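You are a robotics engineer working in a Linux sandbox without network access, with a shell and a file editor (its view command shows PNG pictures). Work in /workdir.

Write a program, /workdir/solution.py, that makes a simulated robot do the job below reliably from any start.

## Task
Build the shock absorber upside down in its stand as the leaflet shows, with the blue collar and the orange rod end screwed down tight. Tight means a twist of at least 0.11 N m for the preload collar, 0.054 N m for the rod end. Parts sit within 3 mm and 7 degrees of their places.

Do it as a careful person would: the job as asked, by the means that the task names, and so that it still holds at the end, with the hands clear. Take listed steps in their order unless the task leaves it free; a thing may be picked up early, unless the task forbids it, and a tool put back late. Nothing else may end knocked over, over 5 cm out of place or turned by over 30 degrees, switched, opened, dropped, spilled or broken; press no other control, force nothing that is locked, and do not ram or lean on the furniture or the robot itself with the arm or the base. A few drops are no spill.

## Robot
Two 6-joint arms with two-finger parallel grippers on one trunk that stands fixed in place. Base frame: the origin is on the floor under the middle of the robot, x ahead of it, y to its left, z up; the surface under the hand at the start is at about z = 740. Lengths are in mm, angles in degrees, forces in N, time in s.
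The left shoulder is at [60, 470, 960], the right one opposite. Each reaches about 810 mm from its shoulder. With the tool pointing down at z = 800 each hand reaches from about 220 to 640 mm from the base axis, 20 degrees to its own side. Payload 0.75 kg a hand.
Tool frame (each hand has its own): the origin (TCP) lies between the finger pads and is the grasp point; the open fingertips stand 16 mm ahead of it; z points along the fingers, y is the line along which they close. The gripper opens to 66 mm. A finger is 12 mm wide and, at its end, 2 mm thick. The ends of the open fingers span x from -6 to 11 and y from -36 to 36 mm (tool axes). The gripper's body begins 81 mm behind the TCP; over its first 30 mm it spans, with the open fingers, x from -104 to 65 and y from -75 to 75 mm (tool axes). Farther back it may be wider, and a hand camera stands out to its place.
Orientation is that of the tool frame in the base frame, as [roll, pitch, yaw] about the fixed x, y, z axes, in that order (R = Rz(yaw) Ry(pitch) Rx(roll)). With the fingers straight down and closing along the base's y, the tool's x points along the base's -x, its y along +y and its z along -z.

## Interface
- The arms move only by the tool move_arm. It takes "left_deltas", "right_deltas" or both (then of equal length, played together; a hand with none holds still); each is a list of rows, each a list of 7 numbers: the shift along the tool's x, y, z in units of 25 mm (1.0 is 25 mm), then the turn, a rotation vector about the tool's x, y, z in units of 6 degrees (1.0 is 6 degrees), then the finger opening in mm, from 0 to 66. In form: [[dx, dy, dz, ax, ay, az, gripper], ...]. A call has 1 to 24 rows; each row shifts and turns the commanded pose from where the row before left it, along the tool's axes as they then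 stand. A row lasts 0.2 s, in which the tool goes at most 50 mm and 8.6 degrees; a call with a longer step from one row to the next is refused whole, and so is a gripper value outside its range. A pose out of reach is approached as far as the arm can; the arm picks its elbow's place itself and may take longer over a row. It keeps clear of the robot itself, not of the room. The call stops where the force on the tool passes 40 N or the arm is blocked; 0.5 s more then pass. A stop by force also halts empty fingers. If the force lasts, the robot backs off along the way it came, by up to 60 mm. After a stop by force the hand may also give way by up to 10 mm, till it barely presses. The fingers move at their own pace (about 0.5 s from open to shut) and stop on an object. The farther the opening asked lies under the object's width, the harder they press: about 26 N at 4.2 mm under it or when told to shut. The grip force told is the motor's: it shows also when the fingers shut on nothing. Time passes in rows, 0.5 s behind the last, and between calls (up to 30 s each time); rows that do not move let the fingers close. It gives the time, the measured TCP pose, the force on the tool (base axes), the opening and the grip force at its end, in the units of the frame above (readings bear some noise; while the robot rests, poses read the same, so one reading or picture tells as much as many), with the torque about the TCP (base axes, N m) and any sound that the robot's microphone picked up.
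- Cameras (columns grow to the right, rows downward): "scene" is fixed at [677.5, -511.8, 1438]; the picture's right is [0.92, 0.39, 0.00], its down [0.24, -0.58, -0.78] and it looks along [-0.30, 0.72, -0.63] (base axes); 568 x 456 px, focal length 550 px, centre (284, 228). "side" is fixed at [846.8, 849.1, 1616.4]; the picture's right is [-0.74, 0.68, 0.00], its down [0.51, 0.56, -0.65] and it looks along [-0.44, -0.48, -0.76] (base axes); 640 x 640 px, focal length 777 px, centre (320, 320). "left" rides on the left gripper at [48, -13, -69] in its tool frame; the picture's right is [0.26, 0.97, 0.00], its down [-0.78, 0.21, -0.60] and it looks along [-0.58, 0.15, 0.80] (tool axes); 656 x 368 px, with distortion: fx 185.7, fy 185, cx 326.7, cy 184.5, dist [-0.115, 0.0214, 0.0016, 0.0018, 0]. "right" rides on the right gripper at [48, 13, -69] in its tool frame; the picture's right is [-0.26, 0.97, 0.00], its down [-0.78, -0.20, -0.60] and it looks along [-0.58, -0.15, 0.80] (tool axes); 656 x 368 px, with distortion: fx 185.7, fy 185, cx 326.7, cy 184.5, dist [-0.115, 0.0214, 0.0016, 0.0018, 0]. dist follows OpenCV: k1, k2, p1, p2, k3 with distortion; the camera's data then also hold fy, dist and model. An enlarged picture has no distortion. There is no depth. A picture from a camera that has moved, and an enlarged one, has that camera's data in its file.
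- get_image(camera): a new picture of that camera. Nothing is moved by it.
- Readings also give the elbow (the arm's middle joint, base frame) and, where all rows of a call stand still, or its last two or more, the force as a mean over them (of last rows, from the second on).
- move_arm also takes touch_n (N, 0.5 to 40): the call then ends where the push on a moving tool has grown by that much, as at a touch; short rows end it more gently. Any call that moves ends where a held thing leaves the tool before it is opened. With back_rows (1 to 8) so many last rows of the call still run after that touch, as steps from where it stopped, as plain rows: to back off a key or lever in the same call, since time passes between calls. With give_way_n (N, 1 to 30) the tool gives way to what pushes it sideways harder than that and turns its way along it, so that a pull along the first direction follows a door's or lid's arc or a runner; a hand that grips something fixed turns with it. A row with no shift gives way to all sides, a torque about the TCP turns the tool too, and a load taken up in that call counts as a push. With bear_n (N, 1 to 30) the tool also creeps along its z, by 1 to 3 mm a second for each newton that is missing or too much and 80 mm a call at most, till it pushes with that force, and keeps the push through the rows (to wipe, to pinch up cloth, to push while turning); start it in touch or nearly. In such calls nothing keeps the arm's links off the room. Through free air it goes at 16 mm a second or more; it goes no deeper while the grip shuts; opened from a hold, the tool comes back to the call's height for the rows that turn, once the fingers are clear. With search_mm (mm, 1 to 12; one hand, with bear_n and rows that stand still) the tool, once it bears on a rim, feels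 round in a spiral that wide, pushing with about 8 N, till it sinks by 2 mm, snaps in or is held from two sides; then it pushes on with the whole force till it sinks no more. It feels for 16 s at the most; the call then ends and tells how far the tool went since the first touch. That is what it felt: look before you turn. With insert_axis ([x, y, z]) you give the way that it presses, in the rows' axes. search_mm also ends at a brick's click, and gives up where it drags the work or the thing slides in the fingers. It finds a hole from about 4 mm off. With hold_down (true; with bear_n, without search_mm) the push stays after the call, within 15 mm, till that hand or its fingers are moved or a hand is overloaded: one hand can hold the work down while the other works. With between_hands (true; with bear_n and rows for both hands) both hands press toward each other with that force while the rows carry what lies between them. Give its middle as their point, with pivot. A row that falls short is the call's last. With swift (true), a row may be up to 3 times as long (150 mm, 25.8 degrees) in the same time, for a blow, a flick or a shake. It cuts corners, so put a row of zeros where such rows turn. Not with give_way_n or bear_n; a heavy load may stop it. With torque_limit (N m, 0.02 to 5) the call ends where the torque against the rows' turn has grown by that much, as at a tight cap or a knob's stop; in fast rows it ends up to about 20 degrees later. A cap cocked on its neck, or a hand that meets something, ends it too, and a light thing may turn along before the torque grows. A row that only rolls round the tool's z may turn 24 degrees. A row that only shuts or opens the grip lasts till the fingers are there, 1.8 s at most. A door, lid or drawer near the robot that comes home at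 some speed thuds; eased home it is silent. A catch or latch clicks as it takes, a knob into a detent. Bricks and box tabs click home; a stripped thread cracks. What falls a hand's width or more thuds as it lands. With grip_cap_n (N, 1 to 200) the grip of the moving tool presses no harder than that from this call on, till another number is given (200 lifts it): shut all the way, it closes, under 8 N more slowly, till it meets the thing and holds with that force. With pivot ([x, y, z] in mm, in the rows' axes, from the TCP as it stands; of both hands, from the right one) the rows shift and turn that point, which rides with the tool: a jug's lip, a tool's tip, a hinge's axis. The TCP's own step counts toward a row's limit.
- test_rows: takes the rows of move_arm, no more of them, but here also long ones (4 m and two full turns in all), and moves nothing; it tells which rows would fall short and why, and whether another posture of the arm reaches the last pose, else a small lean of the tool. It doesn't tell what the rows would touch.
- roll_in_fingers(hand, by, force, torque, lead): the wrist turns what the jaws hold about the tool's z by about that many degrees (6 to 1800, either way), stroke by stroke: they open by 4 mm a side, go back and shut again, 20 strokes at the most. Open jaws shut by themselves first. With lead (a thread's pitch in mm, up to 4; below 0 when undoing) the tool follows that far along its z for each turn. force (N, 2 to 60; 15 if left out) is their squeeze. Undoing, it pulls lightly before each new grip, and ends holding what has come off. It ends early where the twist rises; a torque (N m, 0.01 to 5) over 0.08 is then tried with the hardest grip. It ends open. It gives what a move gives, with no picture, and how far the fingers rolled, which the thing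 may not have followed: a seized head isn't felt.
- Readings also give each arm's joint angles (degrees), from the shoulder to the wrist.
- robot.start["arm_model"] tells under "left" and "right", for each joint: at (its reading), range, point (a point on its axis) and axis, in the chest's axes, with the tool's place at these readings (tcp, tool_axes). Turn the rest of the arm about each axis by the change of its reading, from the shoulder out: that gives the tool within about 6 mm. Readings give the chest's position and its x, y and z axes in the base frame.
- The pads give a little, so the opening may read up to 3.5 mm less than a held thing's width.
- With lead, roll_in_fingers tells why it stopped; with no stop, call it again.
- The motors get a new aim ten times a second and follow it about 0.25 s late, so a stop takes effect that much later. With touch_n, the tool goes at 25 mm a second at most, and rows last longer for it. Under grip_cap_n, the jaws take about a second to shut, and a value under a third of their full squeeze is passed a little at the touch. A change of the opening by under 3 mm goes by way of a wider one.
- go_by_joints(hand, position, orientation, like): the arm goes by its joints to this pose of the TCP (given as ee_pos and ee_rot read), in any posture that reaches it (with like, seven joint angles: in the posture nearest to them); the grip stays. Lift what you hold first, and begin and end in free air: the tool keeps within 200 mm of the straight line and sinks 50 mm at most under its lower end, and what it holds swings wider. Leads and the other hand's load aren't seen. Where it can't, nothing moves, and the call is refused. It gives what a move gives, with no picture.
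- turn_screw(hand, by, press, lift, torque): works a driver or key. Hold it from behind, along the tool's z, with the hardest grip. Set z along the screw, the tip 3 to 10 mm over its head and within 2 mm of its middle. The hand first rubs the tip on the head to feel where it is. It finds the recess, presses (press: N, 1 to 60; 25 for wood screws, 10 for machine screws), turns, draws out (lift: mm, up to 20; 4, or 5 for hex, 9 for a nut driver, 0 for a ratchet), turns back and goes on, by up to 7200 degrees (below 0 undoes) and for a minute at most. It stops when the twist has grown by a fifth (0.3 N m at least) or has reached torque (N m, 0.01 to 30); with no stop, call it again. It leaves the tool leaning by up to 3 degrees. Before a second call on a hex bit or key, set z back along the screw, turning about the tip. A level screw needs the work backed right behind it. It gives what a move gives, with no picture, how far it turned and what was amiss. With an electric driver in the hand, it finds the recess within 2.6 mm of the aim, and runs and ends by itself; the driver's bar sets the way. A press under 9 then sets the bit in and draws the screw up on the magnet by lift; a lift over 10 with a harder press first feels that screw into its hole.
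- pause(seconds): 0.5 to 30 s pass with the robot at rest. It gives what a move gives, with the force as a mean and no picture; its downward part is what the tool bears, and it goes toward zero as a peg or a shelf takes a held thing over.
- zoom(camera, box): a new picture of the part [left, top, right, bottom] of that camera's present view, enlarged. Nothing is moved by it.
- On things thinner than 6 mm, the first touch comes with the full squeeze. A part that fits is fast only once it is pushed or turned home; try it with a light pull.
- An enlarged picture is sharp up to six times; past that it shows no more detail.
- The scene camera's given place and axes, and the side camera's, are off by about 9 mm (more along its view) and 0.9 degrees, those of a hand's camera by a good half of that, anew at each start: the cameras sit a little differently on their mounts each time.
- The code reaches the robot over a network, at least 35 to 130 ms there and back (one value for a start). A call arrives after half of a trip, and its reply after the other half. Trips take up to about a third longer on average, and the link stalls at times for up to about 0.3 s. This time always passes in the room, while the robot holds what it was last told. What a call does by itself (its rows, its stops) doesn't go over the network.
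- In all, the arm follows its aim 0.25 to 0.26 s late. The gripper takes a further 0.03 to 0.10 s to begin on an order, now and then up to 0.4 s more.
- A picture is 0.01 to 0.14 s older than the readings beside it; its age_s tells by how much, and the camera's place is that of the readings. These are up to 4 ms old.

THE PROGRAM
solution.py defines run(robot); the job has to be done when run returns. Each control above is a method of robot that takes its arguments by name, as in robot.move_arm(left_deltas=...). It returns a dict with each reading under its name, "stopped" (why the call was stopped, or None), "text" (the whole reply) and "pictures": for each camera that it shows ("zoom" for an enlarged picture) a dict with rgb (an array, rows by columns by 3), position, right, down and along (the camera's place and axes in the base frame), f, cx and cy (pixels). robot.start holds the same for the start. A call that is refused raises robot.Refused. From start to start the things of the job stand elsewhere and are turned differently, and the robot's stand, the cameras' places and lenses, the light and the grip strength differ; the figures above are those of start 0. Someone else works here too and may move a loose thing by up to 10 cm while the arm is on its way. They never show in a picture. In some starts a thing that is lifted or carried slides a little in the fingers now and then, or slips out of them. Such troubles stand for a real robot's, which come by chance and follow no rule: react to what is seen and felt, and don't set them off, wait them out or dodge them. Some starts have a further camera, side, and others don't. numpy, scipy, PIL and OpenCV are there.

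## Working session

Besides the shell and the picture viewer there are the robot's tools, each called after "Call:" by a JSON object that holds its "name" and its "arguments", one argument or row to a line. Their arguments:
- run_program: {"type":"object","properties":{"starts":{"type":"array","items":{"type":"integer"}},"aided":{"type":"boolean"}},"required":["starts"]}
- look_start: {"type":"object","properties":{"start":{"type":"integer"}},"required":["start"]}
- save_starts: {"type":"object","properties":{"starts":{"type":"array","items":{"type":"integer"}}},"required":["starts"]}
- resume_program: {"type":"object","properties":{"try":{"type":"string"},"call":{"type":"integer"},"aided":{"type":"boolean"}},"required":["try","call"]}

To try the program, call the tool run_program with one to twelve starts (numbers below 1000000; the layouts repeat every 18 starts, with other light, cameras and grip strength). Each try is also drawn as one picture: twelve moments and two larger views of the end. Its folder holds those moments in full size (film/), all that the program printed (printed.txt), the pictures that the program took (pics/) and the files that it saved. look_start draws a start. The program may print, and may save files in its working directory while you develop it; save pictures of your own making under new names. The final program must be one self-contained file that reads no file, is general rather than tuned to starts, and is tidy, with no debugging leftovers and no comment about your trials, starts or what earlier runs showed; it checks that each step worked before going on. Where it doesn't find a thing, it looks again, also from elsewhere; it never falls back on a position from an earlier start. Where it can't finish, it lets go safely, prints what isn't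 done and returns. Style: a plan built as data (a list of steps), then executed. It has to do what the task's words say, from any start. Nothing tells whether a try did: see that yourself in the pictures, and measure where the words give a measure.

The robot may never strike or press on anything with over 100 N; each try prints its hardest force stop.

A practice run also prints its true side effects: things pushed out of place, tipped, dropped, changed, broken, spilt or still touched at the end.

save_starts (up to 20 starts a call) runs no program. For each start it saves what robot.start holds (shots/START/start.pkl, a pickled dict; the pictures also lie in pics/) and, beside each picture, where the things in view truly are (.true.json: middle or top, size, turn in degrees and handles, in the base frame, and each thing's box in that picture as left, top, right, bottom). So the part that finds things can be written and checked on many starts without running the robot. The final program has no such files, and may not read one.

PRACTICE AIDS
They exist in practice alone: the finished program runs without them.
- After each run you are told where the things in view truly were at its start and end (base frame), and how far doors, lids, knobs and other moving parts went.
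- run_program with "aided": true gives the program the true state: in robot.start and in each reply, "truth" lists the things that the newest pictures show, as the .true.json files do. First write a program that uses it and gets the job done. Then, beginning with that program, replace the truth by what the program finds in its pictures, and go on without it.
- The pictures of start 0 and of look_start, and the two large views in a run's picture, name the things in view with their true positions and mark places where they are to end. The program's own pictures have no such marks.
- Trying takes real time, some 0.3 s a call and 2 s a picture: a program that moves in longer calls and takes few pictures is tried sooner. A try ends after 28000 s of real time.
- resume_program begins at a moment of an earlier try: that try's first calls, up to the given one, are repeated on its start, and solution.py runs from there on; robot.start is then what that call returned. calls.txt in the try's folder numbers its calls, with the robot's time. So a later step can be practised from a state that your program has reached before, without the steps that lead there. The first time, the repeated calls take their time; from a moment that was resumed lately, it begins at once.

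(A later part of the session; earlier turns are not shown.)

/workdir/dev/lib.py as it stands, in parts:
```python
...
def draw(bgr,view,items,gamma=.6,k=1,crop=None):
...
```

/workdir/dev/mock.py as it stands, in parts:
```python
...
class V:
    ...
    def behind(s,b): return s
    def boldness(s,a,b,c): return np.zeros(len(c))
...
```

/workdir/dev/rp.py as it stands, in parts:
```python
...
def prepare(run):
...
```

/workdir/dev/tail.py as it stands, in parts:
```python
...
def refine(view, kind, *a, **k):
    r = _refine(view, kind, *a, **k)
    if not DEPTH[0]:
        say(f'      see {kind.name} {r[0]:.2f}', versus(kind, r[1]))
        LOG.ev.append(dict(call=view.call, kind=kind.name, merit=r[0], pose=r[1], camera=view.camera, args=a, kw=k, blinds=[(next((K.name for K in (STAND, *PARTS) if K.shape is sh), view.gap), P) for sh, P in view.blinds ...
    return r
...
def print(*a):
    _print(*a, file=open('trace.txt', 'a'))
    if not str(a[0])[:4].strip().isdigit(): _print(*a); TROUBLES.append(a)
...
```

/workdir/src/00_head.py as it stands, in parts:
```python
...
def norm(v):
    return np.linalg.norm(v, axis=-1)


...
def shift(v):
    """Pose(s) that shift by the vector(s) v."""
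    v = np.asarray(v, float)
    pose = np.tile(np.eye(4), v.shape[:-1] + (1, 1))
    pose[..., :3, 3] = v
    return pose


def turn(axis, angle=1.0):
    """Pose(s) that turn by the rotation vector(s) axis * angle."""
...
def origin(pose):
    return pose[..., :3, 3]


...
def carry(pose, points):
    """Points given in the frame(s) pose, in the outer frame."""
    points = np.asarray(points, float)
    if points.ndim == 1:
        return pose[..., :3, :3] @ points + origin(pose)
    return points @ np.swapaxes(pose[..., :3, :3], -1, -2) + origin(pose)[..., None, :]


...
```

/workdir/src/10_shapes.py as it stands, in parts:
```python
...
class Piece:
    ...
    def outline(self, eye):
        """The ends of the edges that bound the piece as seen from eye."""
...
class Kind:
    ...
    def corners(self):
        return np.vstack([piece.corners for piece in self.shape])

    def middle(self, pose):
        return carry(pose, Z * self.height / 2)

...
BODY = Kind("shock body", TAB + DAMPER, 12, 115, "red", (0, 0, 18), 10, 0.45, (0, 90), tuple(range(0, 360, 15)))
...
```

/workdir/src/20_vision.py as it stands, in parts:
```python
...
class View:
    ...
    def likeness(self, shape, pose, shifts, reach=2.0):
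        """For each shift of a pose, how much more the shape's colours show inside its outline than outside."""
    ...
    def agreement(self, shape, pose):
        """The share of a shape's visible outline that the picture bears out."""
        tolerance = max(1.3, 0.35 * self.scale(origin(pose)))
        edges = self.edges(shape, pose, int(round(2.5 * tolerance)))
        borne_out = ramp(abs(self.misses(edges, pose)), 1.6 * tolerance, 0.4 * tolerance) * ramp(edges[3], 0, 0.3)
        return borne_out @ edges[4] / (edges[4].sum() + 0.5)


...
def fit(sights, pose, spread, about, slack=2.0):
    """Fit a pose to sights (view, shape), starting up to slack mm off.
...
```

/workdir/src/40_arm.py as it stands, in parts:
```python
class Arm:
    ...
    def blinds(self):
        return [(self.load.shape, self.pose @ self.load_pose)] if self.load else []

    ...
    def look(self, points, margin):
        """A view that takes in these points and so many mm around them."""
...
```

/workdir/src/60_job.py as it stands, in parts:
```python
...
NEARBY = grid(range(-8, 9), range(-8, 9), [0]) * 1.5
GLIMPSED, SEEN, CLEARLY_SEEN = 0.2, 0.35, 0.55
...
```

View /workdir/v/a.jpg

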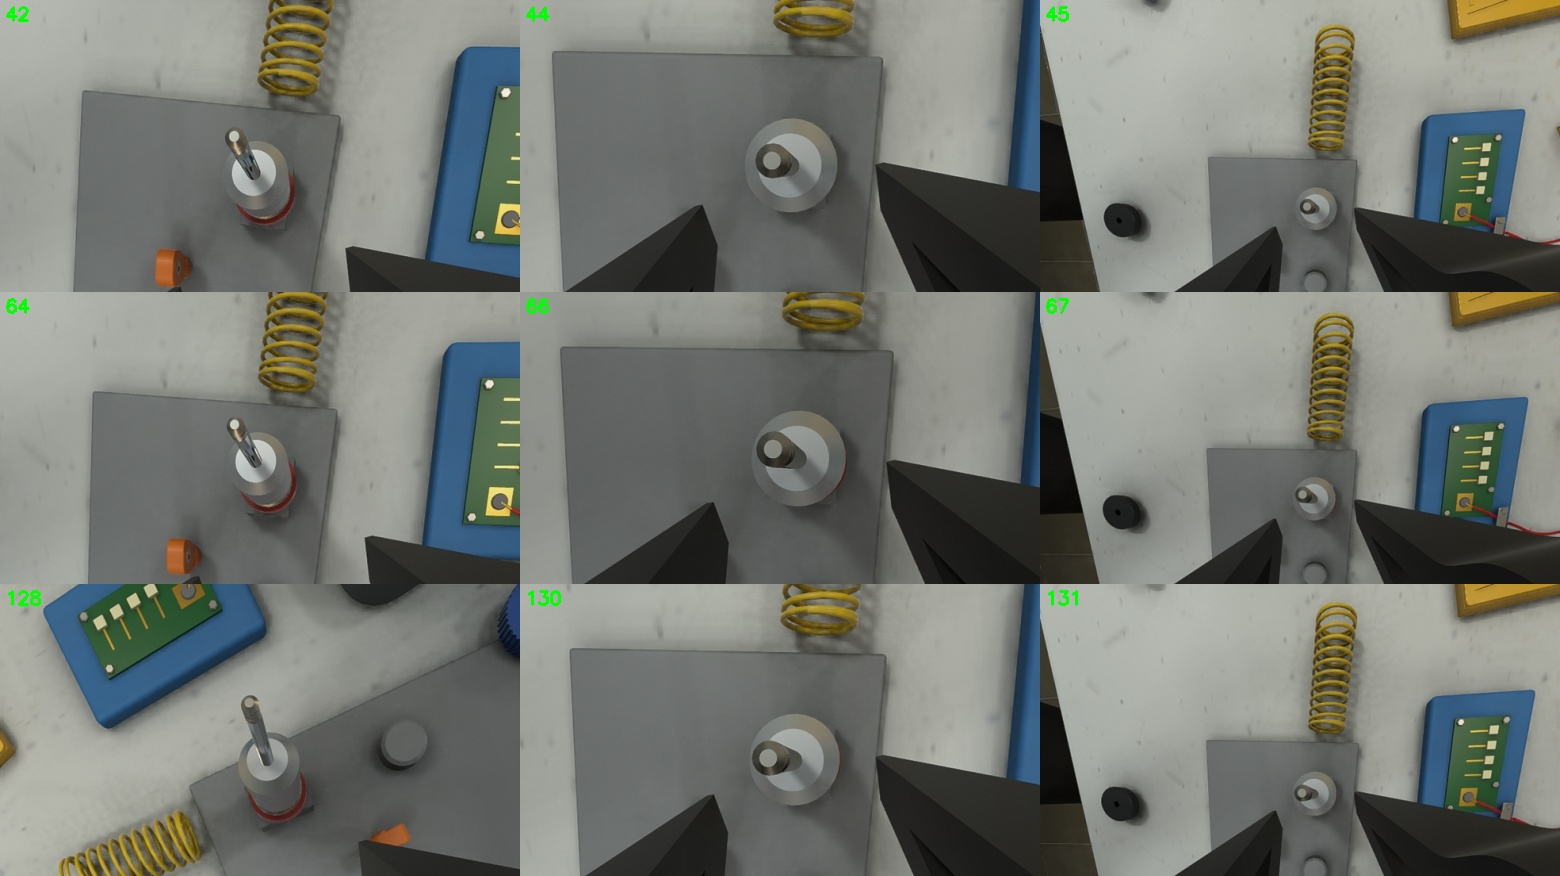

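```bash
cd /workdir && cmp solution.py snap/final038.py && echo same; diff -r src snap/src038 && echo srcsame; cat src/10_shapes.py; cat dev/lib.py
```

```text
same
srcsame
# ------------------------------------------------------------------ shapes

class Piece:
    """A convex solid spanned between two rings of corners, in one colour.

    A piece without thickness is a mark on another one, such as a hole's mouth.
    """

    def __init__(self, lower, upper, colour=None):
        self.colour = colour
        self.corners = np.vstack([lower, upper])
        self.flat = np.allclose(lower, upper)
        self.middle = self.corners.mean(0)
        self.span = norm(self.corners - self.middle).max() + 1
        n = len(lower)
        this, following = np.arange(n), (np.arange(n) + 1) % n
        top = unit(np.cross(upper - upper.mean(0), upper[following] - upper.mean(0)).sum(0))
        sides = unit(np.cross(lower[following] - lower, top if self.flat else upper - lower))
        self.normals = np.vstack([sides, -top, top])
        self.offsets = (self.normals * np.vstack([lower, lower[0], upper[0]])).sum(1)
        self.edges = np.vstack([np.c_[this, following], np.c_[this, following] + n,
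                                np.c_[this, this + n]])
        self.faces = np.vstack([np.c_[this, np.full(n, n)], np.c_[this, np.full(n, n + 1)],
                                np.c_[this, (this - 1) % n]])

    def outline(self, eye):
        """The ends of the edges that bound the piece as seen from eye."""
        front = self.normals @ eye > self.offsets
        if self.flat:
            seen = (self.faces[:, 1] == len(front) - 1) & front[-1]
        else:
            seen = front[self.faces[:, 0]] != front[self.faces[:, 1]]
        return self.corners[self.edges[seen]]

    def hides(self, points, eye, margin=0.0):
        """Which points lie behind the piece, grown by margin, as seen from eye."""
        if self.flat:
            return np.zeros(len(points), bool)
        room = self.offsets + margin - points @ self.normals.T
        rate = unit(eye - points) @ self.normals.T + 1e-12
        enter = np.where(rate < 0, room / rate, 0.0).max(1)
        leave = np.where(rate > 0, room / rate, np.inf).min(1)
        return np.minimum(leave, norm(eye - points)) > np.maximum(enter, 0) + 0.05


def circle(radius, z):
    a = np.linspace(0, 2 * np.pi, 40, endpoint=False)
    return np.c_[radius * np.cos(a), radius * np.sin(a), np.full(len(a), z)]


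def rectangle(length, width, z, radius=0.0):
    arc = np.linspace(0, np.pi / 2, 6 if radius else 1)
    return np.array([[sx * (length / 2 - radius) + radius * np.cos(a + k * np.pi / 2),
                      sy * (width / 2 - radius) + radius * np.sin(a + k * np.pi / 2), z]
                     for k, (sx, sy) in enumerate([(1, 1), (-1, 1), (-1, -1), (1, -1)])
                     for a in arc])


def cone(z0, z1, r0, r1, colour=None, at=np.eye(4)):
    return Piece(carry(at, circle(r0, z0)), carry(at, circle(r1, z1)), colour)


def drum(z0, z1, radius, colour=None, at=np.eye(4)):
    return cone(z0, z1, radius, radius, colour, at)


def hole(z, radius, at=np.eye(4)):
    return drum(z, z, radius, None, at)


def slab(z0, z1, length, width, colour=None, radius=0.0, at=np.eye(4)):
    return Piece(carry(at, rectangle(length, width, z0, radius)),
                 carry(at, rectangle(length, width, z1, radius)), colour)


def tag(profile, thickness, colour):
    """A flat piece standing in the x-z plane; profile lists (z, half width) from below."""
    z, half = np.transpose(profile)
    ring = np.c_[np.r_[half, -half[::-1]], np.zeros(2 * len(z)), np.r_[z, z[::-1]]]
    return Piece(ring + Y * thickness / 2, ring - Y * thickness / 2, colour)


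# A finger's cross-sections: z, middle x, half width, inner and outer face beyond half the opening.
FINGER = np.array([[-45.0, -1.56, 21.82, 5.75, 28.22], [15.81, 3.23, 4.99, -0.05, 1.66]])
PAD_Z = 12.0                    # how far ahead of the TCP things are gripped


def fingers(gap):
    """The two fingers, in the tool's frame."""
    rings = [rectangle(2 * half, outer - inner, z) + [x, (gap + inner + outer) / 2, 0]
             for z, x, half, inner, outer in FINGER]
    return [Piece(*rings, "dark"), Piece(*(ring[::-1] * [1, -1, 1] for ring in rings), "dark")]


def gripper(gap):
    """The whole hand, in the tool's frame: fingers, their roots, rail, motor, camera and wrist."""
    roots = [slab(-75, -45, 66, 30, at=shift(Y * side * (gap / 2 + 20))) for side in (-1, 1)]
    return fingers(gap) + roots + [slab(-100, -75, 74, 154), slab(-138, -90, 76, 54, at=shift(X * -68)),
                                   slab(-100, -55, 36, 64, at=shift(X * 48)), slab(-225, -100, 70, 70)]


@dataclass(frozen=True, eq=False)
class Kind:
    """A thing of the job. Its origin is the middle of its foot, z is up when it is in its place."""

    name: str
    shape: list
    radius: float
    height: float
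    colour: str                 # the patch by which it is spotted: colour, middle and radius
    patch: tuple
    patch_radius: float
    contrast: float = 0.9       # the likeness to expect of it
    yaws: tuple = (0,)          # the ways to try it standing
    lying: tuple = ()           # the ways to try it lying
    reversible: bool = False    # whether both ends look alike
    rolls: tuple = (0,)         # the sides on which it may lie

    def corners(self):
        return np.vstack([piece.corners for piece in self.shape])

    def middle(self, pose):
        return carry(pose, Z * self.height / 2)

    def overturned(self, pose):
        return pose @ shift(Z * self.height) @ DOWN

    def may_lean(self):
        """Whether it is flat enough to rest aslant on an edge."""
        return self.height < self.radius < 20

    def attitudes(self, aslant=False):
        """The ways in which it may rest on the plane z = 0, with its middle over the origin."""
        poses = [turn(Z, yaw) for yaw in self.yaws]
        poses += [turn(Z, yaw) @ turn(X, 90) @ turn(Z, roll) for yaw, roll in product(self.lying, self.rolls)]
        if aslant and self.may_lean():
            poses += [turn(Z, yaw) @ turn(X, 22) for yaw in range(0, 360, 45)] + [FLIP]
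        return [shift(-np.r_[self.middle(pose)[:2], carry(pose, self.corners())[:, 2].min()]) @ pose
                for pose in poses]


FLIP, DOWN = turn(X, 180), turn(Y, 180)
PAGE = shift(Y * -94) @ turn(X, 62)

STAND = Kind("stand", [slab(1.5, 12.8, 95.7, 71.8, "dark", 8), slab(12.8, 12.8, 95.7, 71.8, None, 8),
                       slab(14, 30, 30.9, 24.9, "blue"), slab(30, 30, 30.9, 24.9)],
             57, 30, "blue", (0, 0, 22), 14, 0.45, tuple(range(0, 180, 10)))
HOLDER = Kind("holder", [slab(0, 6, 176, 116, "grey", 2), slab(6, 21, 25.7, 19.5, at=shift([-50, 32.2, 0])),
                         drum(6, 14.8, 9.5, at=shift([8.4, 32.2, 0])), drum(6, 12, 1.5, at=shift([56.4, -30, 0]))],
              105, 21, "red", (-50, 32.2, 26), 10, 0.06, tuple(range(0, 360, 4)))
LEAFLET = Kind("leaflet", [slab(-3, 0, 420, 297, at=PAGE @ shift(Y * 154)),
                           slab(0.2, 0.2, 92.4, 70.6, "dark", 8, PAGE @ shift([99.8, 42.6, 0])),
                           slab(0.3, 0.3, 15.7, 8.7, "orange", 0, PAGE @ shift([99.8, 42.6, 0]))],
               230, 265, "orange", carry(PAGE, [99.8, 42.6, 0]), 7, 0.4, tuple(range(-150, -20, 10)))
TAB = [slab(0.5, 15, 14, 7.8, "red")] + [hole(3.95, 2.75, shift(Z * 5.6) @ turn(X, side)) for side in (-90, 90)]
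DAMPER = [drum(15, 24.4, 12, "red"), drum(24.4, 65.6, 10.05), cone(65.6, 70.7, 10.05, 6.55), hole(70.7, 6.55),
          drum(70.7, 113.6, 2), cone(113.6, 115, 2, 0.7)]
BODY = Kind("shock body", TAB + DAMPER, 12, 115, "red", (0, 0, 18), 10, 0.45, (0, 90), tuple(range(0, 360, 15)))
COLLAR = Kind("preload collar", [drum(0.1, 8.9, 15.95, "blue"), hole(8.9, 10.4), hole(-0.1, 10.4, FLIP)],
              16, 9, "blue", (0, 0, 5), 18, 0.7, (0,), tuple(range(0, 180, 30)), True)
BUMP_STOP = Kind("bump stop", [drum(0.7, 9.8, 7.03, "cream"), hole(9.8, 7.03), hole(10, 2.3),
                               hole(-0.7, 7.03, FLIP), hole(-0.5, 2.3, FLIP)],
                 7, 10.5, "cream", (0, 0, 5), 7, 0.6, (0,), tuple(range(0, 180, 30)), True)
SPRING = Kind("coil spring", [drum(0.85, 63.15, 12.7, "yellow"), hole(63.15, 11.1), hole(-0.85, 11.1, FLIP)],
              13, 64, "yellow", (0, 0, 34), 18, 0.55, (0,), tuple(range(0, 180, 15)), True)
SEAT = Kind("spring seat", [drum(0, 4, 9.1, "dark"), drum(4, 11.5, 14.4, "dark"), hole(11.5, 14.4), hole(11.8, 2.9),
                            hole(0, 9.1, FLIP), hole(0, 2.8, FLIP)],
            14.4, 12, "dark", (0, 0, 7), 14, 0.35, (0,), tuple(range(0, 360, 30)))
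ROD_END = Kind("rod end", [drum(0, 8.5, 6, "orange"),
                           tag([(8.5, 5.8), (15, 7.8), (21, 7.9), (24, 7.05), (26.6, 4.9)], 7.7, "orange"),
                           hole(3.85, 3.4, shift(Z * 18.4) @ turn(X, 90)),
                           hole(3.85, 3.4, shift(Z * 18.4) @ turn(X, -90))],
               8, 26.6, "orange", (0, 0, 15), 9, 0.5, tuple(range(0, 180, 30)), tuple(range(0, 360, 30)),
               rolls=(0, 90))
PARTS = (BODY, COLLAR, BUMP_STOP, SPRING, SEAT, ROD_END)


@dataclass(frozen=True)
class Handling:
    """How a thing is gripped and where it goes."""

    widths: tuple               # across its x and y where it is gripped
    hold: float                 # height over its foot at which the pads take it
    level: float                # height of its foot over the bench when it is in its place
    caught: float               # height over its place below which it can no longer fall off
    lean: int                   # how far the hand may lean while it puts the thing there
    rights: float = 0.0         # the tilt from which it safely rights itself when set down
    pad_x: float = 3.0          # where across the pads its axis goes
    thread: float = 0.0         # length of its thread
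    pitch: float = 0.0
    twist: float = 0.0          # N m with which it is pulled tight, well over what the task asks
    press: float = 0.0          # N with which the stand is held down meanwhile

    def is_round(self):
        return self.widths[0] == self.widths[1]

    def grips(self, lean, shallower=0.0):
        """The tool's poses in the thing's frame, from each side on which it can be gripped."""
        sides = np.arange(0, 360, 15 if self.is_round() else 90)
        return shift(Z * self.hold) @ turn(Z, sides) @ turn(Y, lean) @ DOWN @ shift(-self.pad() - Z * shallower)

    def winding(self):
        """The angle by which it has to be screwed."""
        return 360 * self.thread / self.pitch

    def pad(self):
        return np.array([self.pad_x, 0, PAD_Z])

    def opening(self):
        return max(self.widths) + 14

    def width(self, grip):
        return np.where(abs(grip[..., 0, 1]) > 0.7, *self.widths)


HANDLING = {
    STAND: Handling((32, 26), 23, 0, 0, 20),
    BODY: Handling((20, 20), 50, 15, 5, 35),
    COLLAR: Handling((32, 32), 5.5, 40.8, 34, 20, 30, pad_x=2.0, thread=3, pitch=1, twist=0.25, press=15),
    BUMP_STOP: Handling((14, 14), 6, 86.3, 36, 20, 20),
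    SPRING: Handling((26, 26), 48, 49.5, 25, 20),
    SEAT: Handling((29, 29), 7, 109.3, 13, 20, 30),
    ROD_END: Handling((16, 8), 16.5, 122.5, 5.5, 0, 10, pad_x=0.5, thread=3, pitch=0.5, twist=0.14, press=7),
}


import glob,sys,pickle,time,os
sys.path.insert(0,'/workdir')
for _f in sorted(glob.glob('/workdir/src/*.py')): exec(compile(open(_f).read(),_f,'exec'))
from lg import pics
from mont import montage
np.set_printoptions(precision=2,suppress=True,linewidth=200)
def loadrun(r): return pickle.load(open(sorted(glob.glob(f'/workdir/runs/{r}/log.pkl'))[-1],'rb'))
def draw(bgr,view,items,gamma=.6,k=1,crop=None):
    im=(255*(bgr/255.)**gamma).astype(np.uint8)
    o=np.zeros(2)
    if crop is not None:
        c,h,n=crop;u=view.project(c);h=h*view.scale(c);k=n/(2*h);o=u+.5-h
        im=cv2.warpAffine(im,np.array([[k,0,(.5-o[0])*k-.5],[0,k,(.5-o[1])*k-.5]]),(n,n),flags=cv2.INTER_CUBIC)
    else: im=cv2.resize(im,None,fx=k,fy=k,interpolation=cv2.INTER_CUBIC)
    for shape,pose in items:
        tol=max(1.3,.25*view.scale(origin(pose)));e=view.edges(shape,pose,int(round(2.5*tol)));m=view.misses(e,pose)
        for u,mm,w in zip(view.project(carry(pose,e[0])),m,e[3]):
            x,y=((u+.5-o)*k).astype(int)
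            if x>=0 and y>=0: im[y:y+1+(k>1.5),x:x+1+(k>1.5)]=(0,255,0) if abs(mm)<tol and w>.2 else (0,0,255)
    return im
def vec(T): return np.r_[origin(T),rotation_vector(T)]
def mk(x): return shift(x[:3])@turn(np.array(x[3:6]))
def nominal(start,h): return inverse(read_pose(start,h))@camera_pose(start['pictures'][h])
NAMES={'stand':'shock stand','holder':'shock parts holder','body':'shock body','collar':'preload collar','bump stop':'bump stop','spring':'coil spring','seat':'spring seat','rod end':'rod end'}
def survey_views(starts=(54,55,56,57,59,62,64,65,67),hands=('left',)):
    C=pickle.load(open('/workdir/dev/cams.pkl','rb'))
    for s in starts:
        L=loadrun(f'023_start{s}')
        for h in hands:
            K=Linkage(L[0][2],h);M,x,n=C[s][h]
            for p in pics(L):
                if p['kind']=='zoom' and p['cam']==h:
                    T=K.pose(K.angles(read_pose(p['read'],h))+x);p['v']=View(p,T@M,[(fingers(p['read'][h+'_finger_gap']),T)]);p['T']=C[s]['T'];p['s']=s;p['tool']=T;yield p
def close_views(S):
    M,x=pickle.load(open('/workdir/dev/cal.pkl','rb'))[30];K=Linkage(loadrun('005_start30')[0][2],'left')
    for r,c in S.items():
        for p in pics(loadrun(f'{r:03d}_start30')):
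            if p['call'] in c and p['kind']=='zoom':
                T=K.pose(K.angles(read_pose(p['read'],'left'))+x);p['v']=View(p,T@M,[(fingers(p['read']['left_finger_gap']),T)]);p['T']={t['name']:t for t in p['truth']};p['s']=r;p['tool']=T;yield p
def true_pose(p,n):
    t=p['T'].get(NAMES[n])
    return None if t is None else shift(np.array(t['centre'])-Z*t['size'][2]/2)@turn(Z,t['yaw'])
def bary(sh,pts):
    C=np.vstack([p.corners for p in sh]);o=np.cumsum([0]+[len(p.corners) for p in sh]);E=np.vstack([p.edges+k for k,p in zip(o,sh)]);a,b=C[E[:,0]],C[E[:,1]]
    t=np.clip(((pts[:,None]-a)*(b-a)).sum(2)/(((b-a)**2).sum(1)+1e-12),0,1);d=norm(a+t[...,None]*(b-a)-pts[:,None]);k=d.argmin(1);return E[k],t[np.arange(len(k)),k][:,None]
def fit_shape(make,f0,fs,obs,slacks=(2,1.5,1,.7,.5,.4,.4)):
    """obs: list of [view,pose,spread]; returns params, poses"""
    f0=np.array(f0,float);f=f0.copy();X_=np.zeros((len(obs),6));n=len(f)
    pose=lambda i,x:obs[i][1]@mk(x*obs[i][2])
    for sl in slacks:
        sh=make(f);C0=np.vstack([p.corners for p in sh]);dC=np.array([(np.vstack([p.corners for p in make(f+.01*e)])-C0)/.01 for e in np.eye(n)]);fb=f.copy()
        O=[]
        for i,(v,P,sp) in enumerate(obs):
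            w=int(max(2,round(sl*v.scale(origin(P)))));e=v.edges(sh,pose(i,X_[i]),w);O.append((e,w,*bary(sh,e[0])))
        for it in range(5):
            N=n+6*len(obs);H=np.diag(np.r_[1/np.array(fs,float)**2*np.ones(n),np.ones(N-n)]);g=H@np.r_[f-f0,X_.ravel()]
            for i,(e,w,E,t) in enumerate(O):
                def r(y):
                    C=C0+np.tensordot(y[:n]-fb,dC,1);return obs[i][0].misses([C[E[:,0]]*(1-t)+C[E[:,1]]*t,*e[1:]],pose(i,y[n:]))
                y=np.r_[f,X_[i]];r0=r(y);J=np.array([(r(y+1e-3*d)-r0)/1e-3 for d in np.eye(n+6)]).T;W=.36*e[3]**2/((.2*w)**2+r0**2);ix=np.r_[0:n,n+6*i:n+6*i+6]
                H[np.ix_(ix,ix)]+=J.T@(W[:,None]*J);g[ix]+=J.T@(W*r0)
            d=-np.linalg.solve(H,g);f=f+d[:n];X_+=d[n:].reshape(-1,6)
    return f,[pose(i,X_[i]) for i in range(len(obs))]
KINDS={k.name:k for k in (STAND,HOLDER,LEAFLET,*PARTS)}
def view_at(L,call,blinds=None):
    r=L[call][2];p=dict(r['pictures']['zoom']);bgr=cv2.imdecode(p['rgb'],1);p['rgb']=bgr[...,::-1]
    if blinds is None:
        h=L[call][1]['camera'];gap=next(l[2][h+'_finger_gap'] for l in L[call::-1] if h+'_finger_gap' in l[2]);blinds=[(gap,r['tool'])]
    v=View(p,r['camera'],[(KINDS[n].shape if isinstance(n,str) else fingers(n),P) for n,P in blinds]);v.bgr=bgr;return v
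def events(run): return pickle.load(open(f'/workdir/runs/{run}/ev.pkl','rb'))
def truth_at(L,call):
    T={}
    for l in L[:call+1]:
        for t in l[2].get('truth',[]): T[t['name']]=t
    return T
```

```bash
cd /workdir && cat src/50_bench.py
```

```text
# ------------------------------------------------------ the bench, planning

def skin(shape, spacing):
    """Points spread over the sides and tops of a shape."""
    points = []
    for piece in (piece for piece in shape if not piece.flat):
        rings = piece.corners.reshape(2, -1, 3)
        sides = np.roll(rings, -1, 1) - rings

        def shares(length):
            return np.linspace(0, 1, int(length.max() / spacing) + 2)[:, None, None]

        lower, upper = ((ring + shares(norm(sides)) * side).reshape(-1, 3) for ring, side in zip(rings, sides))
        points += [upper + shares(norm(way)) * way for way in (lower - upper, upper.mean(0) - upper)]
    points = np.vstack([each.reshape(-1, 3) for each in points])
    points = points[np.argsort(-points[:, 2], kind="stable")]
    return points[np.unique(np.round(points / spacing), axis=0, return_index=True)[1]]


def upright(pose):
    return angle_between(axis_of(pose), Z) < 5


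def levelled(pose):
    return shift([*origin(pose)[:2], TABLE]) @ turn(Z, yaw_of(pose))


def squared_up(kind, pose):
    """A thing's pose with a slight tilt taken out, and with its own y axis level if it is round."""
    axis = axis_of(pose)
    tilt = angle_between(axis, Z)
    tilt -= wrap(tilt, 90) * (abs(wrap(tilt, 90)) < 7 or tilt < 15 and kind.height < 30 and not kind.may_lean())
    frame = turn(Z, heading(axis)) @ turn(Y, tilt)
    if len(kind.yaws) > 1:
        frame = turn(swing(axis, axis_of(frame))) @ shift(-origin(pose)) @ pose
    return shift(kind.middle(pose)) @ frame @ shift(-Z * kind.height / 2)


def hovering(poses, height):
    """Tool poses raised, and drawn aside so that the camera sees past what the fingers hold."""
    return shift(Z * height - 22 * unit(poses[..., :3, 0] * [1, 1, 0])) @ poses


def backed(poses, distance):
    return poses @ shift(-Z * distance)


def leans(kind, least, most):
    """The hand's angles to a thing's axis; on a lying body, those from which the camera sees the tab."""
    angles = dict.fromkeys(side * lean for lean in range(least, most + 1, 5) for side in (-1, 1))
    return [angle for angle in angles if kind is not BODY or angle <= HANDLING[BODY].lean]


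@dataclass
class Grasp:
    """A way to take a thing: place is the thing's pose, grip the tool's pose in the thing's frame."""

    cost: float
    arm: Arm = None
    place: np.ndarray = None
    grip: np.ndarray = None
    direct: bool = True         # whether it goes straight to its place, or is set down first


class Bench:
    """What is known to be on the bench, and the search for poses that keep clear of it."""

    CELL = 5
    ROWS, COLUMNS = np.arange(180, 680, CELL), np.arange(-480, 480, CELL)
    CELLS = grid(ROWS, COLUMNS, [TABLE])
    SKINS = {kind: skin(kind.shape[kind is HOLDER:], 15 if kind is LEAFLET else 5)
             for kind in (STAND, HOLDER, LEAFLET, *PARTS)}

    def __init__(self):
        self.places = {}
        self.last_places = {}       # kept while a thing is held or lost
        self.built = []
        self.builder = None
        self.slid = np.zeros(3)     # how far the stand has been drawn
        self.room = np.zeros(len(self.CELLS))
        self.clutter = np.zeros((0, 3))

    def note(self, kind, pose):
        """Take down a thing's pose; the stand takes along what is built in it."""
        for part in self.built if kind is STAND else ():
            self.places[part] = pose @ inverse(self.places[STAND]) @ self.places[part]
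        self.places[kind] = self.last_places[kind] = pose

    def blinds(self, *but):
        return [(kind.shape, pose) for kind, pose in self.places.items() if kind in PARTS and kind not in but]

    def over(self, kind, points, margin):
        """Which points lie over a thing, or within margin of that."""
        if kind not in self.places:
            return np.zeros(points.shape[:-1], bool)
        frame = levelled(self.places[kind])
        corners = carry(inverse(frame) @ self.places[kind], kind.corners())[:, :2]
        local = carry(inverse(frame), points)[..., :2]
        return ((local > corners.min(0) - margin) & (local < corners.max(0) + margin)).all(-1)

    def floor(self, points, margin=1.5):
        return TABLE + np.maximum(6.0 * self.over(HOLDER, points, margin), 14.0 * self.over(STAND, points, margin))

    def likely_axis(self, kind, pose):
        """Which way a part whose ends look alike points: as it last did, else up, else away from where it stood."""
        holder = self.places.get(HOLDER, np.eye(4))
        last = self.last_places.get(kind, holder)
        if abs(axis_of(pose) @ axis_of(last)) > 0.7:
            return axis_of(last)
        if abs(axis_of(pose)[2]) > 0.5:
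            return Z
        way = (kind.middle(pose) - origin(last)) * [1, 1, 0]
        return way if upright(last) and 8 < norm(way) < 70 else kind.middle(pose) - origin(holder)

    def rested(self, kind, pose):
        """A thing's pose, squared up, and set on the floor under it unless it is aslant."""
        if kind not in PARTS:
            return levelled(pose)
        if kind.reversible and axis_of(pose) @ self.likely_axis(kind, pose) < 0:
            pose = kind.overturned(pose)
        pose = squared_up(kind, pose)
        lowest = carry(pose, kind.corners())[:, 2].min()
        floors = self.floor(kind.middle(pose) + grid((-4, 4), (-4, 4), [0]), 0)
        aslant = abs(wrap(angle_between(axis_of(pose), Z), 90)) > 1
        level = np.clip(lowest, TABLE, TABLE + 6) if aslant else floors[abs(floors - lowest).argmin()]
        return shift(Z * (level + kind.corners()[:, 2].min() * abs(axis_of(pose)[2]) - lowest)) @ pose

    def chart(self, views):
        """Map the bare bench and, with a guess at its height, whatever else lies there."""
        seen, bare, coloured = np.zeros((3, len(self.CELLS)), bool)
        for view in views:
            shown, pixels = view.shows(self.CELLS), view.project(self.CELLS)[None]
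            seen |= shown
            bare |= shown & (sample(view.colour("bench"), pixels)[0] > 0.5)
            coloured |= shown & (sample(view.colour("yellow") + view.colour("blue"), pixels)[0] > 0.5)
        known = np.any([self.over(kind, self.CELLS, 10) for kind in self.places], 0)

        def patches(cells):
            image = cells.reshape(len(self.ROWS), -1).astype(np.uint8)
            return cv2.morphologyEx(image, cv2.MORPH_OPEN, np.ones((3, 3), np.uint8))

        self.room = self.CELL * cv2.distanceTransform(1 - patches(~bare & ~known), cv2.DIST_L2, 5).ravel()
        clutter = patches(seen & ~bare & ~known)
        clutter[1::2] = clutter[:, 1::2] = 0
        clutter = clutter.ravel() > 0
        self.clutter = np.vstack([self.CELLS[clutter] + 12 * Z, self.CELLS[clutter & ~coloured] + 42 * Z])

    def clearance(self, arm, angles, opening, points, load=()):
        """How near the hand, its load (pieces in the tool's frame) and the arm come to points, up to 40 mm."""
        pieces = gripper(opening) + list(load)
        normals = np.vstack([piece.normals for piece in pieces])
        offsets = np.concatenate([piece.offsets + 4 * (piece.middle[2] < -70) for piece in pieces])
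        high = points[points[:, 2] > TABLE + 100]
        result = []
        for elbow, pose in zip(*arm.linkage.joints(angles)):
            local = (points - origin(pose)) @ pose[:3, :3]
            local = local[(local[:, 2] < (100 if load else 40)) & (norm(local[:, :2]) < 150)]
            nearest = (local @ normals.T - offsets).reshape(-1, 6).max(1).min(initial=40)
            wrist = carry(pose, -Z * arm.linkage.tool)
            for a, b, radius in ((arm.linkage.shoulder, elbow, 45), (elbow, wrist, 35)):
                along = np.clip((high - a) @ (b - a) / norm(b - a) ** 2, 0, 1)
                nearest = (norm(high - a - np.outer(along, b - a)) - radius).min(initial=nearest)
            result.append(nearest)
        return np.array(result)

    def solids(self, *but):
        return np.vstack([np.zeros((0, 3))] + [carry(pose, self.SKINS[kind])
                                               for kind, pose in self.places.items() if kind not in but])

    def cost(self, arm, poses, opening, *but):
        """How awkward and how tight tool poses are; infinite where they are impossible."""
        angles = arm.linkage.angles(poses.reshape(-1, 4, 4))
        corners = np.vstack([piece.corners for piece in gripper(opening)])
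        placed = carry(poses.reshape(-1, 4, 4), corners)
        above = placed[..., 2] - self.floor(placed) - np.where(corners[:, 2] > 0, 0, 6)
        cost = arm.strain(angles) + np.where(above.min(1) > -0.7, 2 * ramp(above.min(1), 1.2, -0.7), np.inf)
        cost += sum(1.5 * ((placed[..., 2] - self.floor(placed, margin)).min(1) < -1) for margin in (4, 7))
        leaflet = self.solids(*(kind for kind in self.places if kind is not LEAFLET))
        for points, least, ample, weight in ((leaflet, 4, 35, 4), (self.solids(LEAFLET, *but), 0.3, 9, 4),
                                             (self.clutter, -np.inf, 14, 8)):
            possible = np.isfinite(cost)
            if possible.any():
                clear = self.clearance(arm, angles[possible], opening, points)
                cost[possible] += np.where(clear > least, weight * ramp(clear, ample, max(least, -6)) ** 2, np.inf)
        return cost.reshape(poses.shape[:-2])

    def route(self, arm, goal):
        """Joint angles that lead to a pose: directly where there is room, else straight up and over the top."""
        load = []
        if arm.load:
            load = [slab(0, arm.load.height, 2 * arm.load.radius, 2 * arm.load.radius, at=arm.load_pose)]
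        corners = np.vstack([piece.corners for piece in gripper(arm.gap) + load])
        points = np.vstack([self.solids(), self.clutter + 20 * Z])

        def through(poses, fineness):
            stops = arm.linkage.angles(np.array(poses))
            rows = (abs(np.diff(stops, axis=0)) @ [0.3, 0.3, 0.2, 0.15, 0.15, 0.15] * fineness).astype(int) + 1
            return np.vstack([np.linspace(a, b, n + 1)[1:] for a, b, n in zip(stops, stops[1:], rows)])

        def shortfall(poses):
            """How much room is lacking on a way; less is asked for near its ends."""
            path = through(poses[:1] + poses, 3)
            tools = arm.linkage.pose(path)
            clear = np.min([self.clearance(arm, path, arm.gap, points, load), arm.trunk_gap(path) + 20,
                            carry(tools, corners)[..., 2].min(1) - TABLE - 6], 0)
            wanted = [max(2, clear[end] - 2) + 0.15 * norm(origin(tools - tools[end])) for end in (0, -1)]
            return (np.minimum(np.min(wanted, 0), 22) - clear).max()

        rise, routes = [arm.pose], []
        for height in np.arange(min(origin(arm.pose)[2], origin(goal)[2]), 1130, 30):
            if height > origin(arm.pose)[2]:
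                rise.append(arm.raised(arm.pose, height))
            rest = [arm.raised(goal, height), goal] if height > origin(goal)[2] else [goal]
            routes.append((shortfall(rise[-1:] + rest), through(rise + rest, 1)))
            if routes[-1][0] <= 0:
                break
        lacking, path = min(routes, key=lambda route: route[0])
        if lacking > 18:
            arm.snags.append(goal)
            raise Trouble(f"there is no free way for the {arm.hand} arm")
        return path

    def seated(self, kind):
        """The pose that a part has in its place."""
        if kind is BODY or BODY not in self.built:
            return self.places[STAND] @ shift(Z * HANDLING[kind].level)
        return self.places[BODY] @ shift(Z * (HANDLING[kind].level - HANDLING[BODY].level))

    def height(self, kind):
        """How far over its place a part on the shock is."""
        return origin(inverse(self.seated(kind)) @ self.places[kind])[2]

    def way_in(self, kind):
        """How far over its place a part meets the slot or the tip of the shaft."""
        return (STAND.height if kind is BODY else HANDLING[BODY].level + BODY.height) - HANDLING[kind].level

    def mounting_costs(self, arm, kind, grips):
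        """The turns in which a part can go to its place, and the cost of each with each grip."""
        handling = HANDLING[kind]
        targets = self.seated(kind) @ turn(Z, np.arange(0, 360, 180 if kind is BODY else 15))
        down = shift(Z * handling.thread) @ targets[:, None] @ grips
        entry = shift(Z * (self.way_in(kind) + 10)) @ targets[:, None] @ grips
        stages = [down, entry, hovering(entry, 8)]
        if kind is ROD_END:
            stages = [arm.reaching(stage) for stage in stages + [down @ turn(Z, angle) for angle in (30, 60, 90)]]
        return targets, np.max([self.cost(arm, stage, handling.opening(), kind) for stage in stages], 0)

    def bare_spots(self, arm, kind):
        """Up to four (point, cost) where an arm could leave a part for the builder."""
        usable = (self.room >= 20) & (self.builder.distance(self.CELLS) < 572) & (self.CELLS[:, 0] > 255)
        cells, room = self.CELLS[usable], self.room[usable]
        for margin in range(60, 15, -10):
            for other in (other for other in self.places if other is not kind):
                taken = self.over(other, cells, margin + (60 if other is LEAFLET else -5 if other is HOLDER else 5))
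                room = np.where(taken, np.minimum(room, margin - 10), room)
        away = norm(cells - origin(self.last_places[kind]))
        costs = (6 * ramp(room, 55, 10) ** 2 + 2 * ramp(self.builder.distance(cells), 520, 572) ** 2
                 + 4 * ramp(arm.distance(cells), 540, 720) + 2 * ramp(cells[:, 0], 290, 255)
                 + 2 * ramp(away, 40, 20) + away / 200)
        costs[room < 20] = np.inf
        spots = []
        while len(spots) < 4 and np.isfinite(costs).any():
            spots.append((cells[costs.argmin()], costs.min()))
            costs[norm(cells - spots[-1][0]) < 50] = np.inf
        if not spots:
            raise Trouble(f"there is no room to set the {kind.name} down")
        return spots

    def resting_costs(self, arm, kind, grips, yaw_step=30):
        """Poses for a part on the bare bench, and the cost of each with each grip.

        They are upright if the grip allows; else the part lies so that the next grip gets it further.
        """
        handling, lean, across = HANDLING[kind], angle_between(axis_of(grips[0]), -Z), grips[0, :3, 1]
        stands = lean < 70
        tilts = np.arange(-handling.rights, handling.rights + 1, 10) if stands else (-90, 90) if lean < 150 else (180,)
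        yaws = np.arange(0, 360, yaw_step) - heading(across)
        ways = list(product(self.bare_spots(arm, kind), yaws, np.radians(tilts)))
        targets = np.array([shift(spot + Z * (kind.radius * abs(np.sin(tilt)) + kind.height * abs(np.cos(tilt)) / 2))
                            @ turn(Z, yaw) @ turn(across, np.degrees(tilt)) @ shift(-Z * kind.height / 2)
                            for (spot, _), yaw, tilt in ways])
        extra = np.array([cost + 14 * abs(tilt) * stands for (_, cost), _, tilt in ways])
        if stands:
            later = targets[len(tilts) // 2::len(tilts), None] @ handling.grips(0)[::6 if handling.is_round() else 1]
            extra += np.minimum(self.cost(self.builder, later, handling.opening(), kind).min(1), 6).repeat(len(tilts))
        else:
            next_lean = 55 if lean < 150 else 140
            later = np.vstack([handling.grips(each, 2) for each in leans(kind, next_lean, next_lean)])
            later = targets[:, None] @ later[abs(later[:, :3, 1] @ across) > 0.99]
            extra += self.cost(self.builder, later, handling.opening(), kind).min(1)
        down = targets[:, None] @ grips
        above = arm.strain(arm.linkage.angles(hovering(down, 50)))
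        return targets, np.maximum(self.cost(arm, down, handling.opening(), kind), above) + extra[:, None]

    def unloading_costs(self, arm):
        """Poses for the held part on the bare bench, just as it hangs from an upright hand, and their costs."""
        hangs = max(18, carry(arm.load_pose, arm.load.corners())[:, 2].max())
        tools = np.vstack([shift(spot + Z * hangs) @ turn(Z, np.arange(0, 360, 30)) @ DOWN
                           for spot, _ in self.bare_spots(arm, arm.load)])
        return tools @ arm.load_pose, self.cost(arm, tools[:, None], HANDLING[arm.load].opening(), arm.load)

    def grasp(self, arm, kind, placing_costs, least_lean, most_lean):
        """The cheapest way for an arm to take a thing, counting what it then costs to put it down."""
        handling, place = HANDLING[kind], squared_up(kind, self.places[kind])
        best = Grasp(np.inf)
        for lean, shallower in product(leans(kind, least_lean, most_lean), (0, 2, 4)):
            extra = (wrap(lean, 90 if least_lean else 360) / 18) ** 2 + 0.6 * shallower
            if extra >= best.cost:
                continue
            grips = handling.grips(lean, shallower)
            tools = place @ grips
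            stages = (tools, backed(tools, 25), backed(tools, 90), shift(Z * 35) @ tools)
            costs = np.max([self.cost(arm, stage, handling.opening(), kind) for stage in stages], 0)
            costs += extra + (np.degrees(tools[:, 2, 1]) / 7) ** 2 + (handling.width(grips) - handling.widths[1]) / 2
            if costs.min() < best.cost:
                keyed = kind is BODY and placing_costs == self.mounting_costs
                costs += placing_costs(arm, kind, grips if keyed else grips[:1])[1].min(0)
            if costs.min() < best.cost:
                best = Grasp(costs.min(), arm, place, grips[costs.argmin()])
        return best

    def rolling_costs(self, kind, place):
        """The builder's upright grips on a threaded part, from its first tool roll to its last, and their costs."""
        tool = shift(carry(place, Z * HANDLING[kind].hold) + Z * PAD_Z) @ turn(Z, yaw_of(place)) @ DOWN
        tool = self.builder.reaching(tool)
        roll = self.builder.linkage.angles(tool)[5] - self.builder.offsets[5]
        tools = tool @ turn(Z, np.arange(np.ceil(-16.2 - roll / 10), 17 - roll / 10) * 10)
        costs = self.cost(self.builder, tools, HANDLING[kind].opening(), STAND, *PARTS)
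        return tools, costs + angle_between(axis_of(tool), -Z)

    def stroke(self, kind):
        """The tool's pose at the start of a long, free stroke on a part on the shock, and the stroke's angle."""
        tools, costs = self.rolling_costs(kind, self.places[kind])
        sides = np.round(abs(wrap(yaw_of(tools) - yaw_of(self.places[kind]), 180)) / 10)
        extra = np.select([sides == 0, sides == 9], [0, 2], np.inf) if kind is ROD_END else 0 * sides
        cost, first, last = min((costs[first:last + 1].max() + extra[first] + 100 / (last - first), first, last)
                                for last in range(len(tools)) for first in range(last - 2))
        if not np.isfinite(cost):
            raise Trouble(f"there is no room to turn the {kind.name}")
        return tools[first], 10 * (last - first)

    def viewpoints(self):
        """Up to three poses from which the builder can look down on the shock, the handiest first."""
        arm = self.builder
        poses = hovering(self.rolling_costs(ROD_END, self.seated(ROD_END))[0], 30)
        poses = np.array([arm.raised(pose, 0) for pose in poses])
        rolls = arm.linkage.angles(poses)[:, 5]
        costs = self.cost(arm, poses, 66, STAND, *PARTS) + abs(rolls - arm.angles[5]) / 100
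        chosen = []
        while len(chosen) < 3 and np.isfinite(costs).any():
            chosen.append(poses[costs.argmin()])
            costs[abs(rolls - rolls[costs.argmin()]) < 45] = np.inf
        return chosen

    def stand_shift(self):
        """The shift of the stand, if any, that gives the builder room and reach to screw; 36 mm in all at most."""
        stand = self.places[STAND]
        others = np.vstack([self.solids(STAND), self.clutter, carry(self.places[HOLDER], skin(HOLDER.shape, 10))])
        others = others[others[:, 2] < TABLE + 20]

        def cost(way):
            place = shift(way) @ stand
            room = norm(np.maximum(abs(carry(inverse(place), others)[:, :2]) - [44, 32], 0)).min() - 4
            rolling = [np.minimum(self.rolling_costs(kind, place @ shift(Z * HANDLING[kind].level))[1], 10).mean()
                       for kind in (COLLAR, ROD_END)]
            return sum(rolling) + (3.5 + 6 * ramp(room, 10, 0) if way.any() else 0)

        ways = [np.zeros(3)]
        if cost(ways[0]) > 3.5:
            ways += list(carry(turn(Z, np.arange(0, 360, 15)), X * 36) - self.slid)
        return min(ways, key=cost)
```

```bash
cd /workdir/dev && cat > t209.py <<'E'
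from rp import *
r,J,B=prepare('039_start209');a=J.arms[1];a.gap=a.opening=34
def share(view,kind,pose):
    n=[(bool(p.colour),len(pts)) for p,pts,_,_ in view.outline(kind.shape,pose)]
    return sum(k for c,k in n if c)/max(1,sum(k for c,k in n))
ims=[]
for seq in ((42,44),(64,66),(128,130),(150,152,153)):
    for i in seq:
        r.i=i;old=J.places[BODY]
        view=a.look(carry(old,BODY.corners()),14).behind(B.blinds(BODY))
        sp=np.array([5,5,.3,.3,.3,0])
        for name,sh in (('nearby',NEARBY),('none',np.zeros((1,3)))):
            s,p=refine(view,BODY,[old],sp,shifts=sh)
            print(i,name,'merit %.2f agree %.2f like %.2f share %.3f (old %.3f)'%(s,view.agreement(BODY.shape,p),view.likeness(BODY.shape,p,np.zeros((1,3)),1.2)[0]/BODY.contrast,share(view,BODY,p),share(view,BODY,old)),origin(p-old))
            ims.append(draw(r.last['rgb'][...,::-1].copy(),view,[(BODY.shape,p)],crop=(BODY.middle(p),35,300)))
            if name=='nearby' and s>SEEN: J.places[BODY]=p
while len(ims)%6: ims.append(ims[0]*0)
cv2.imwrite('/workdir/v/a.jpg',np.vstack([np.hstack(ims[i:i+6]) for i in range(0,len(ims),6)]))
E
python t209.py; sed -n 1,300p ../src/40_arm.py | grep -n "def " 
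```

```text
42 nearby merit 0.82 agree 0.82 like 1.65 share 0.133 (old 0.131) [-1.51  1.11  0.31]
42 none merit 0.23 agree 0.32 like 0.64 share 0.130 (old 0.131) [-0.1  -0.24 -0.2 ]
8:    def __init__(self, robot, hand):
21:    def _read(self, reply):
30:    def angles(self):
34:    def pose(self):
37:    def trim(self, rise):
41:    def distance(self, points):
45:    def trunk_gap(self, angles):
50:    def strain(self, angles):
61:    def stretch(self, poses):
65:    def raised(self, pose, height):
72:    def reaching(self, poses):
78:    def _send(self, commands, **options):
95:    def follow(self, path):
112:    def move(self, goal, step=25.0):
118:    def rise(self, height, step=8.0):
125:    def nudge(self, point, sideways, down=0.0):
140:    def settle(self, goal, point, tolerance=1.0):
155:    def lower(self, point, line, height, step, tolerance):
172:    def ease(self):
178:    def drag(self, way):
187:    def bear(self, force):
195:    def roll(self, angle, rate, **options):
200:    def grip(self, opening):
204:    def pinch(self, width):
212:    def holds(self):
216:    def blinds(self):
219:    def release(self, room=20.0):
223:    def view(self, box):
227:    def find_mount(self):
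245:    def look(self, points, margin):
270:    def pose(self, offsets=0):
274:def credible(sightings):
282:def calibrate(arms, sightings):
284:    def residuals(x, scale):Traceback (most recent call last):
  File "/workdir/dev/t209.py", line 14, in <module>
    print(i,name,'merit %.2f agree %.2f like %.2f share %.3f (old %.3f)'%(s,view.agreement(BODY.shape,p),view.likeness(BODY.shape,p,np.zeros((1,3)),1.2)[0]/BODY.contrast,share(view,BODY,p),share(view,BODY,old)),origin(p-old))
                                                                            ~~~~~~~~~~~~~~^^^^^^^^^^^^^^
  File "/workdir/src/20_vision.py", line 190, in agreement
    tolerance = max(1.3, 0.35 * self.scale(origin(pose)))
                                           ~~~~~~^^^^^^
  File "/workdir/src/00_head.py", line 65, in origin
    return pose[..., :3, 3]
           ~~~~^^^^^^^^^^^^
TypeError: 'NoneType' object is not subscriptable
```

View /workdir/v/a.jpg

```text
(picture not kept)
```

```bash
cd /workdir/dev && cat > t209.py <<'E'
from rp import *
r,J,B=prepare('039_start209');a=J.arms[1];a.gap=a.opening=34
def trace(view, kind, guess, spread, shifts):
    pose = shift(shifts[view.boldness(kind.shape, guess, shifts).argmax()]) @ guess
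    pose = fit([(view, kind.shape)], pose, spread, shift(kind.middle(pose)), 1)
    return view.agreement(kind.shape, pose), pose
ims=[];rng=np.random.default_rng(0)
for seq in ((42,44),(64,66),(128,130),(150,152,153)):
    for i in seq:
        r.i=i;old=J.places[BODY]
        view=a.look(carry(old,BODY.corners()),14).behind(B.blinds(BODY))
        sp=np.array([5,5,.3,.3,.3,0])
        s,p=refine(view,BODY,[old],sp,shifts=NEARBY)
        t,q=trace(view,BODY,old,sp,NEARBY/2)
        near=[trace(view,BODY,shift([*rng.uniform(-5,5,2),0])@q,sp,NEARBY/2) for _ in range(6)]
        far=[trace(view,BODY,shift(carry(turn(Z,k*30),X*d))@q,sp,NEARBY/2)[0] for k in range(12) for d in (14,25,40)]
        print(i,'merit %.2f'%s,None if p is None else origin(p-old),'trace %.2f'%t,origin(q-old),'near',np.array([x[0] for x in near]),max(norm(origin(x[1]-q)) for x in near).round(2),'far max %.2f'%max(far))
        ims.append(draw(r.last['rgb'][...,::-1].copy(),view,[(BODY.shape,q)],crop=(BODY.middle(q),35,300)))
        if s>SEEN: J.places[BODY]=p
while len(ims)%5: ims.append(ims[0]*0)
cv2.imwrite('/workdir/v/b.jpg',np.vstack([np.hstack(ims[i:i+5]) for i in range(0,len(ims),5)]))
E
python t209.py
```

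```text
42 merit 0.82 [-1.51  1.11  0.31] trace 0.82 [-1.51  1.11  0.31] near [0.82 0.82 0.82 0.82 0.82 0.82] 0.14 far max 0.36
44 merit 0.00 None trace 0.94 [-0.22 -0.28 -0.05] near [0.94 0.94 0.94 0.94 0.94 0.94] 0.01 far max 0.37
64 merit 0.82 [0.   0.11 0.08] trace 0.82 [0.   0.1  0.08] near [0.82 0.82 0.82 0.82 0.82 0.82] 0.05 far max 0.37
66 merit 0.00 None trace 0.93 [-0.36 -0.08 -0.14] near [0.93 0.93 0.93 0.93 0.93 0.93] 0.01 far max 0.46
128 merit 0.84 [ 2.36 -0.67  0.38] trace 0.84 [ 2.36 -0.67  0.38] near [0.84 0.84 0.84 0.84 0.84 0.84] 0.21 far max 0.34
130 merit 0.00 None trace 0.91 [-2.91  0.31 -0.4 ] near [0.91 0.91 0.91 0.91 0.91 0.91] 0.04 far max 0.38
150 merit 0.83 [-2.35  0.74 -0.13] trace 0.83 [-2.35  0.74 -0.13] near [0.83 0.83 0.83 0.83 0.83 0.83] 0.05 far max 0.39
152 merit 0.92 [-0.1  -0.2  -0.36] trace 0.92 [-0.1  -0.2  -0.36] near [0.92 0.92 0.92 0.92 0.92 0.92] 0.04 far max 0.32
153 merit 0.73 [-0.73 -0.89 -0.3 ] trace 0.82 [-0.42 -0.4   0.05] near [0.82 0.82 0.82 0.82 0.82 0.82] 0.0 far max 0.30
```

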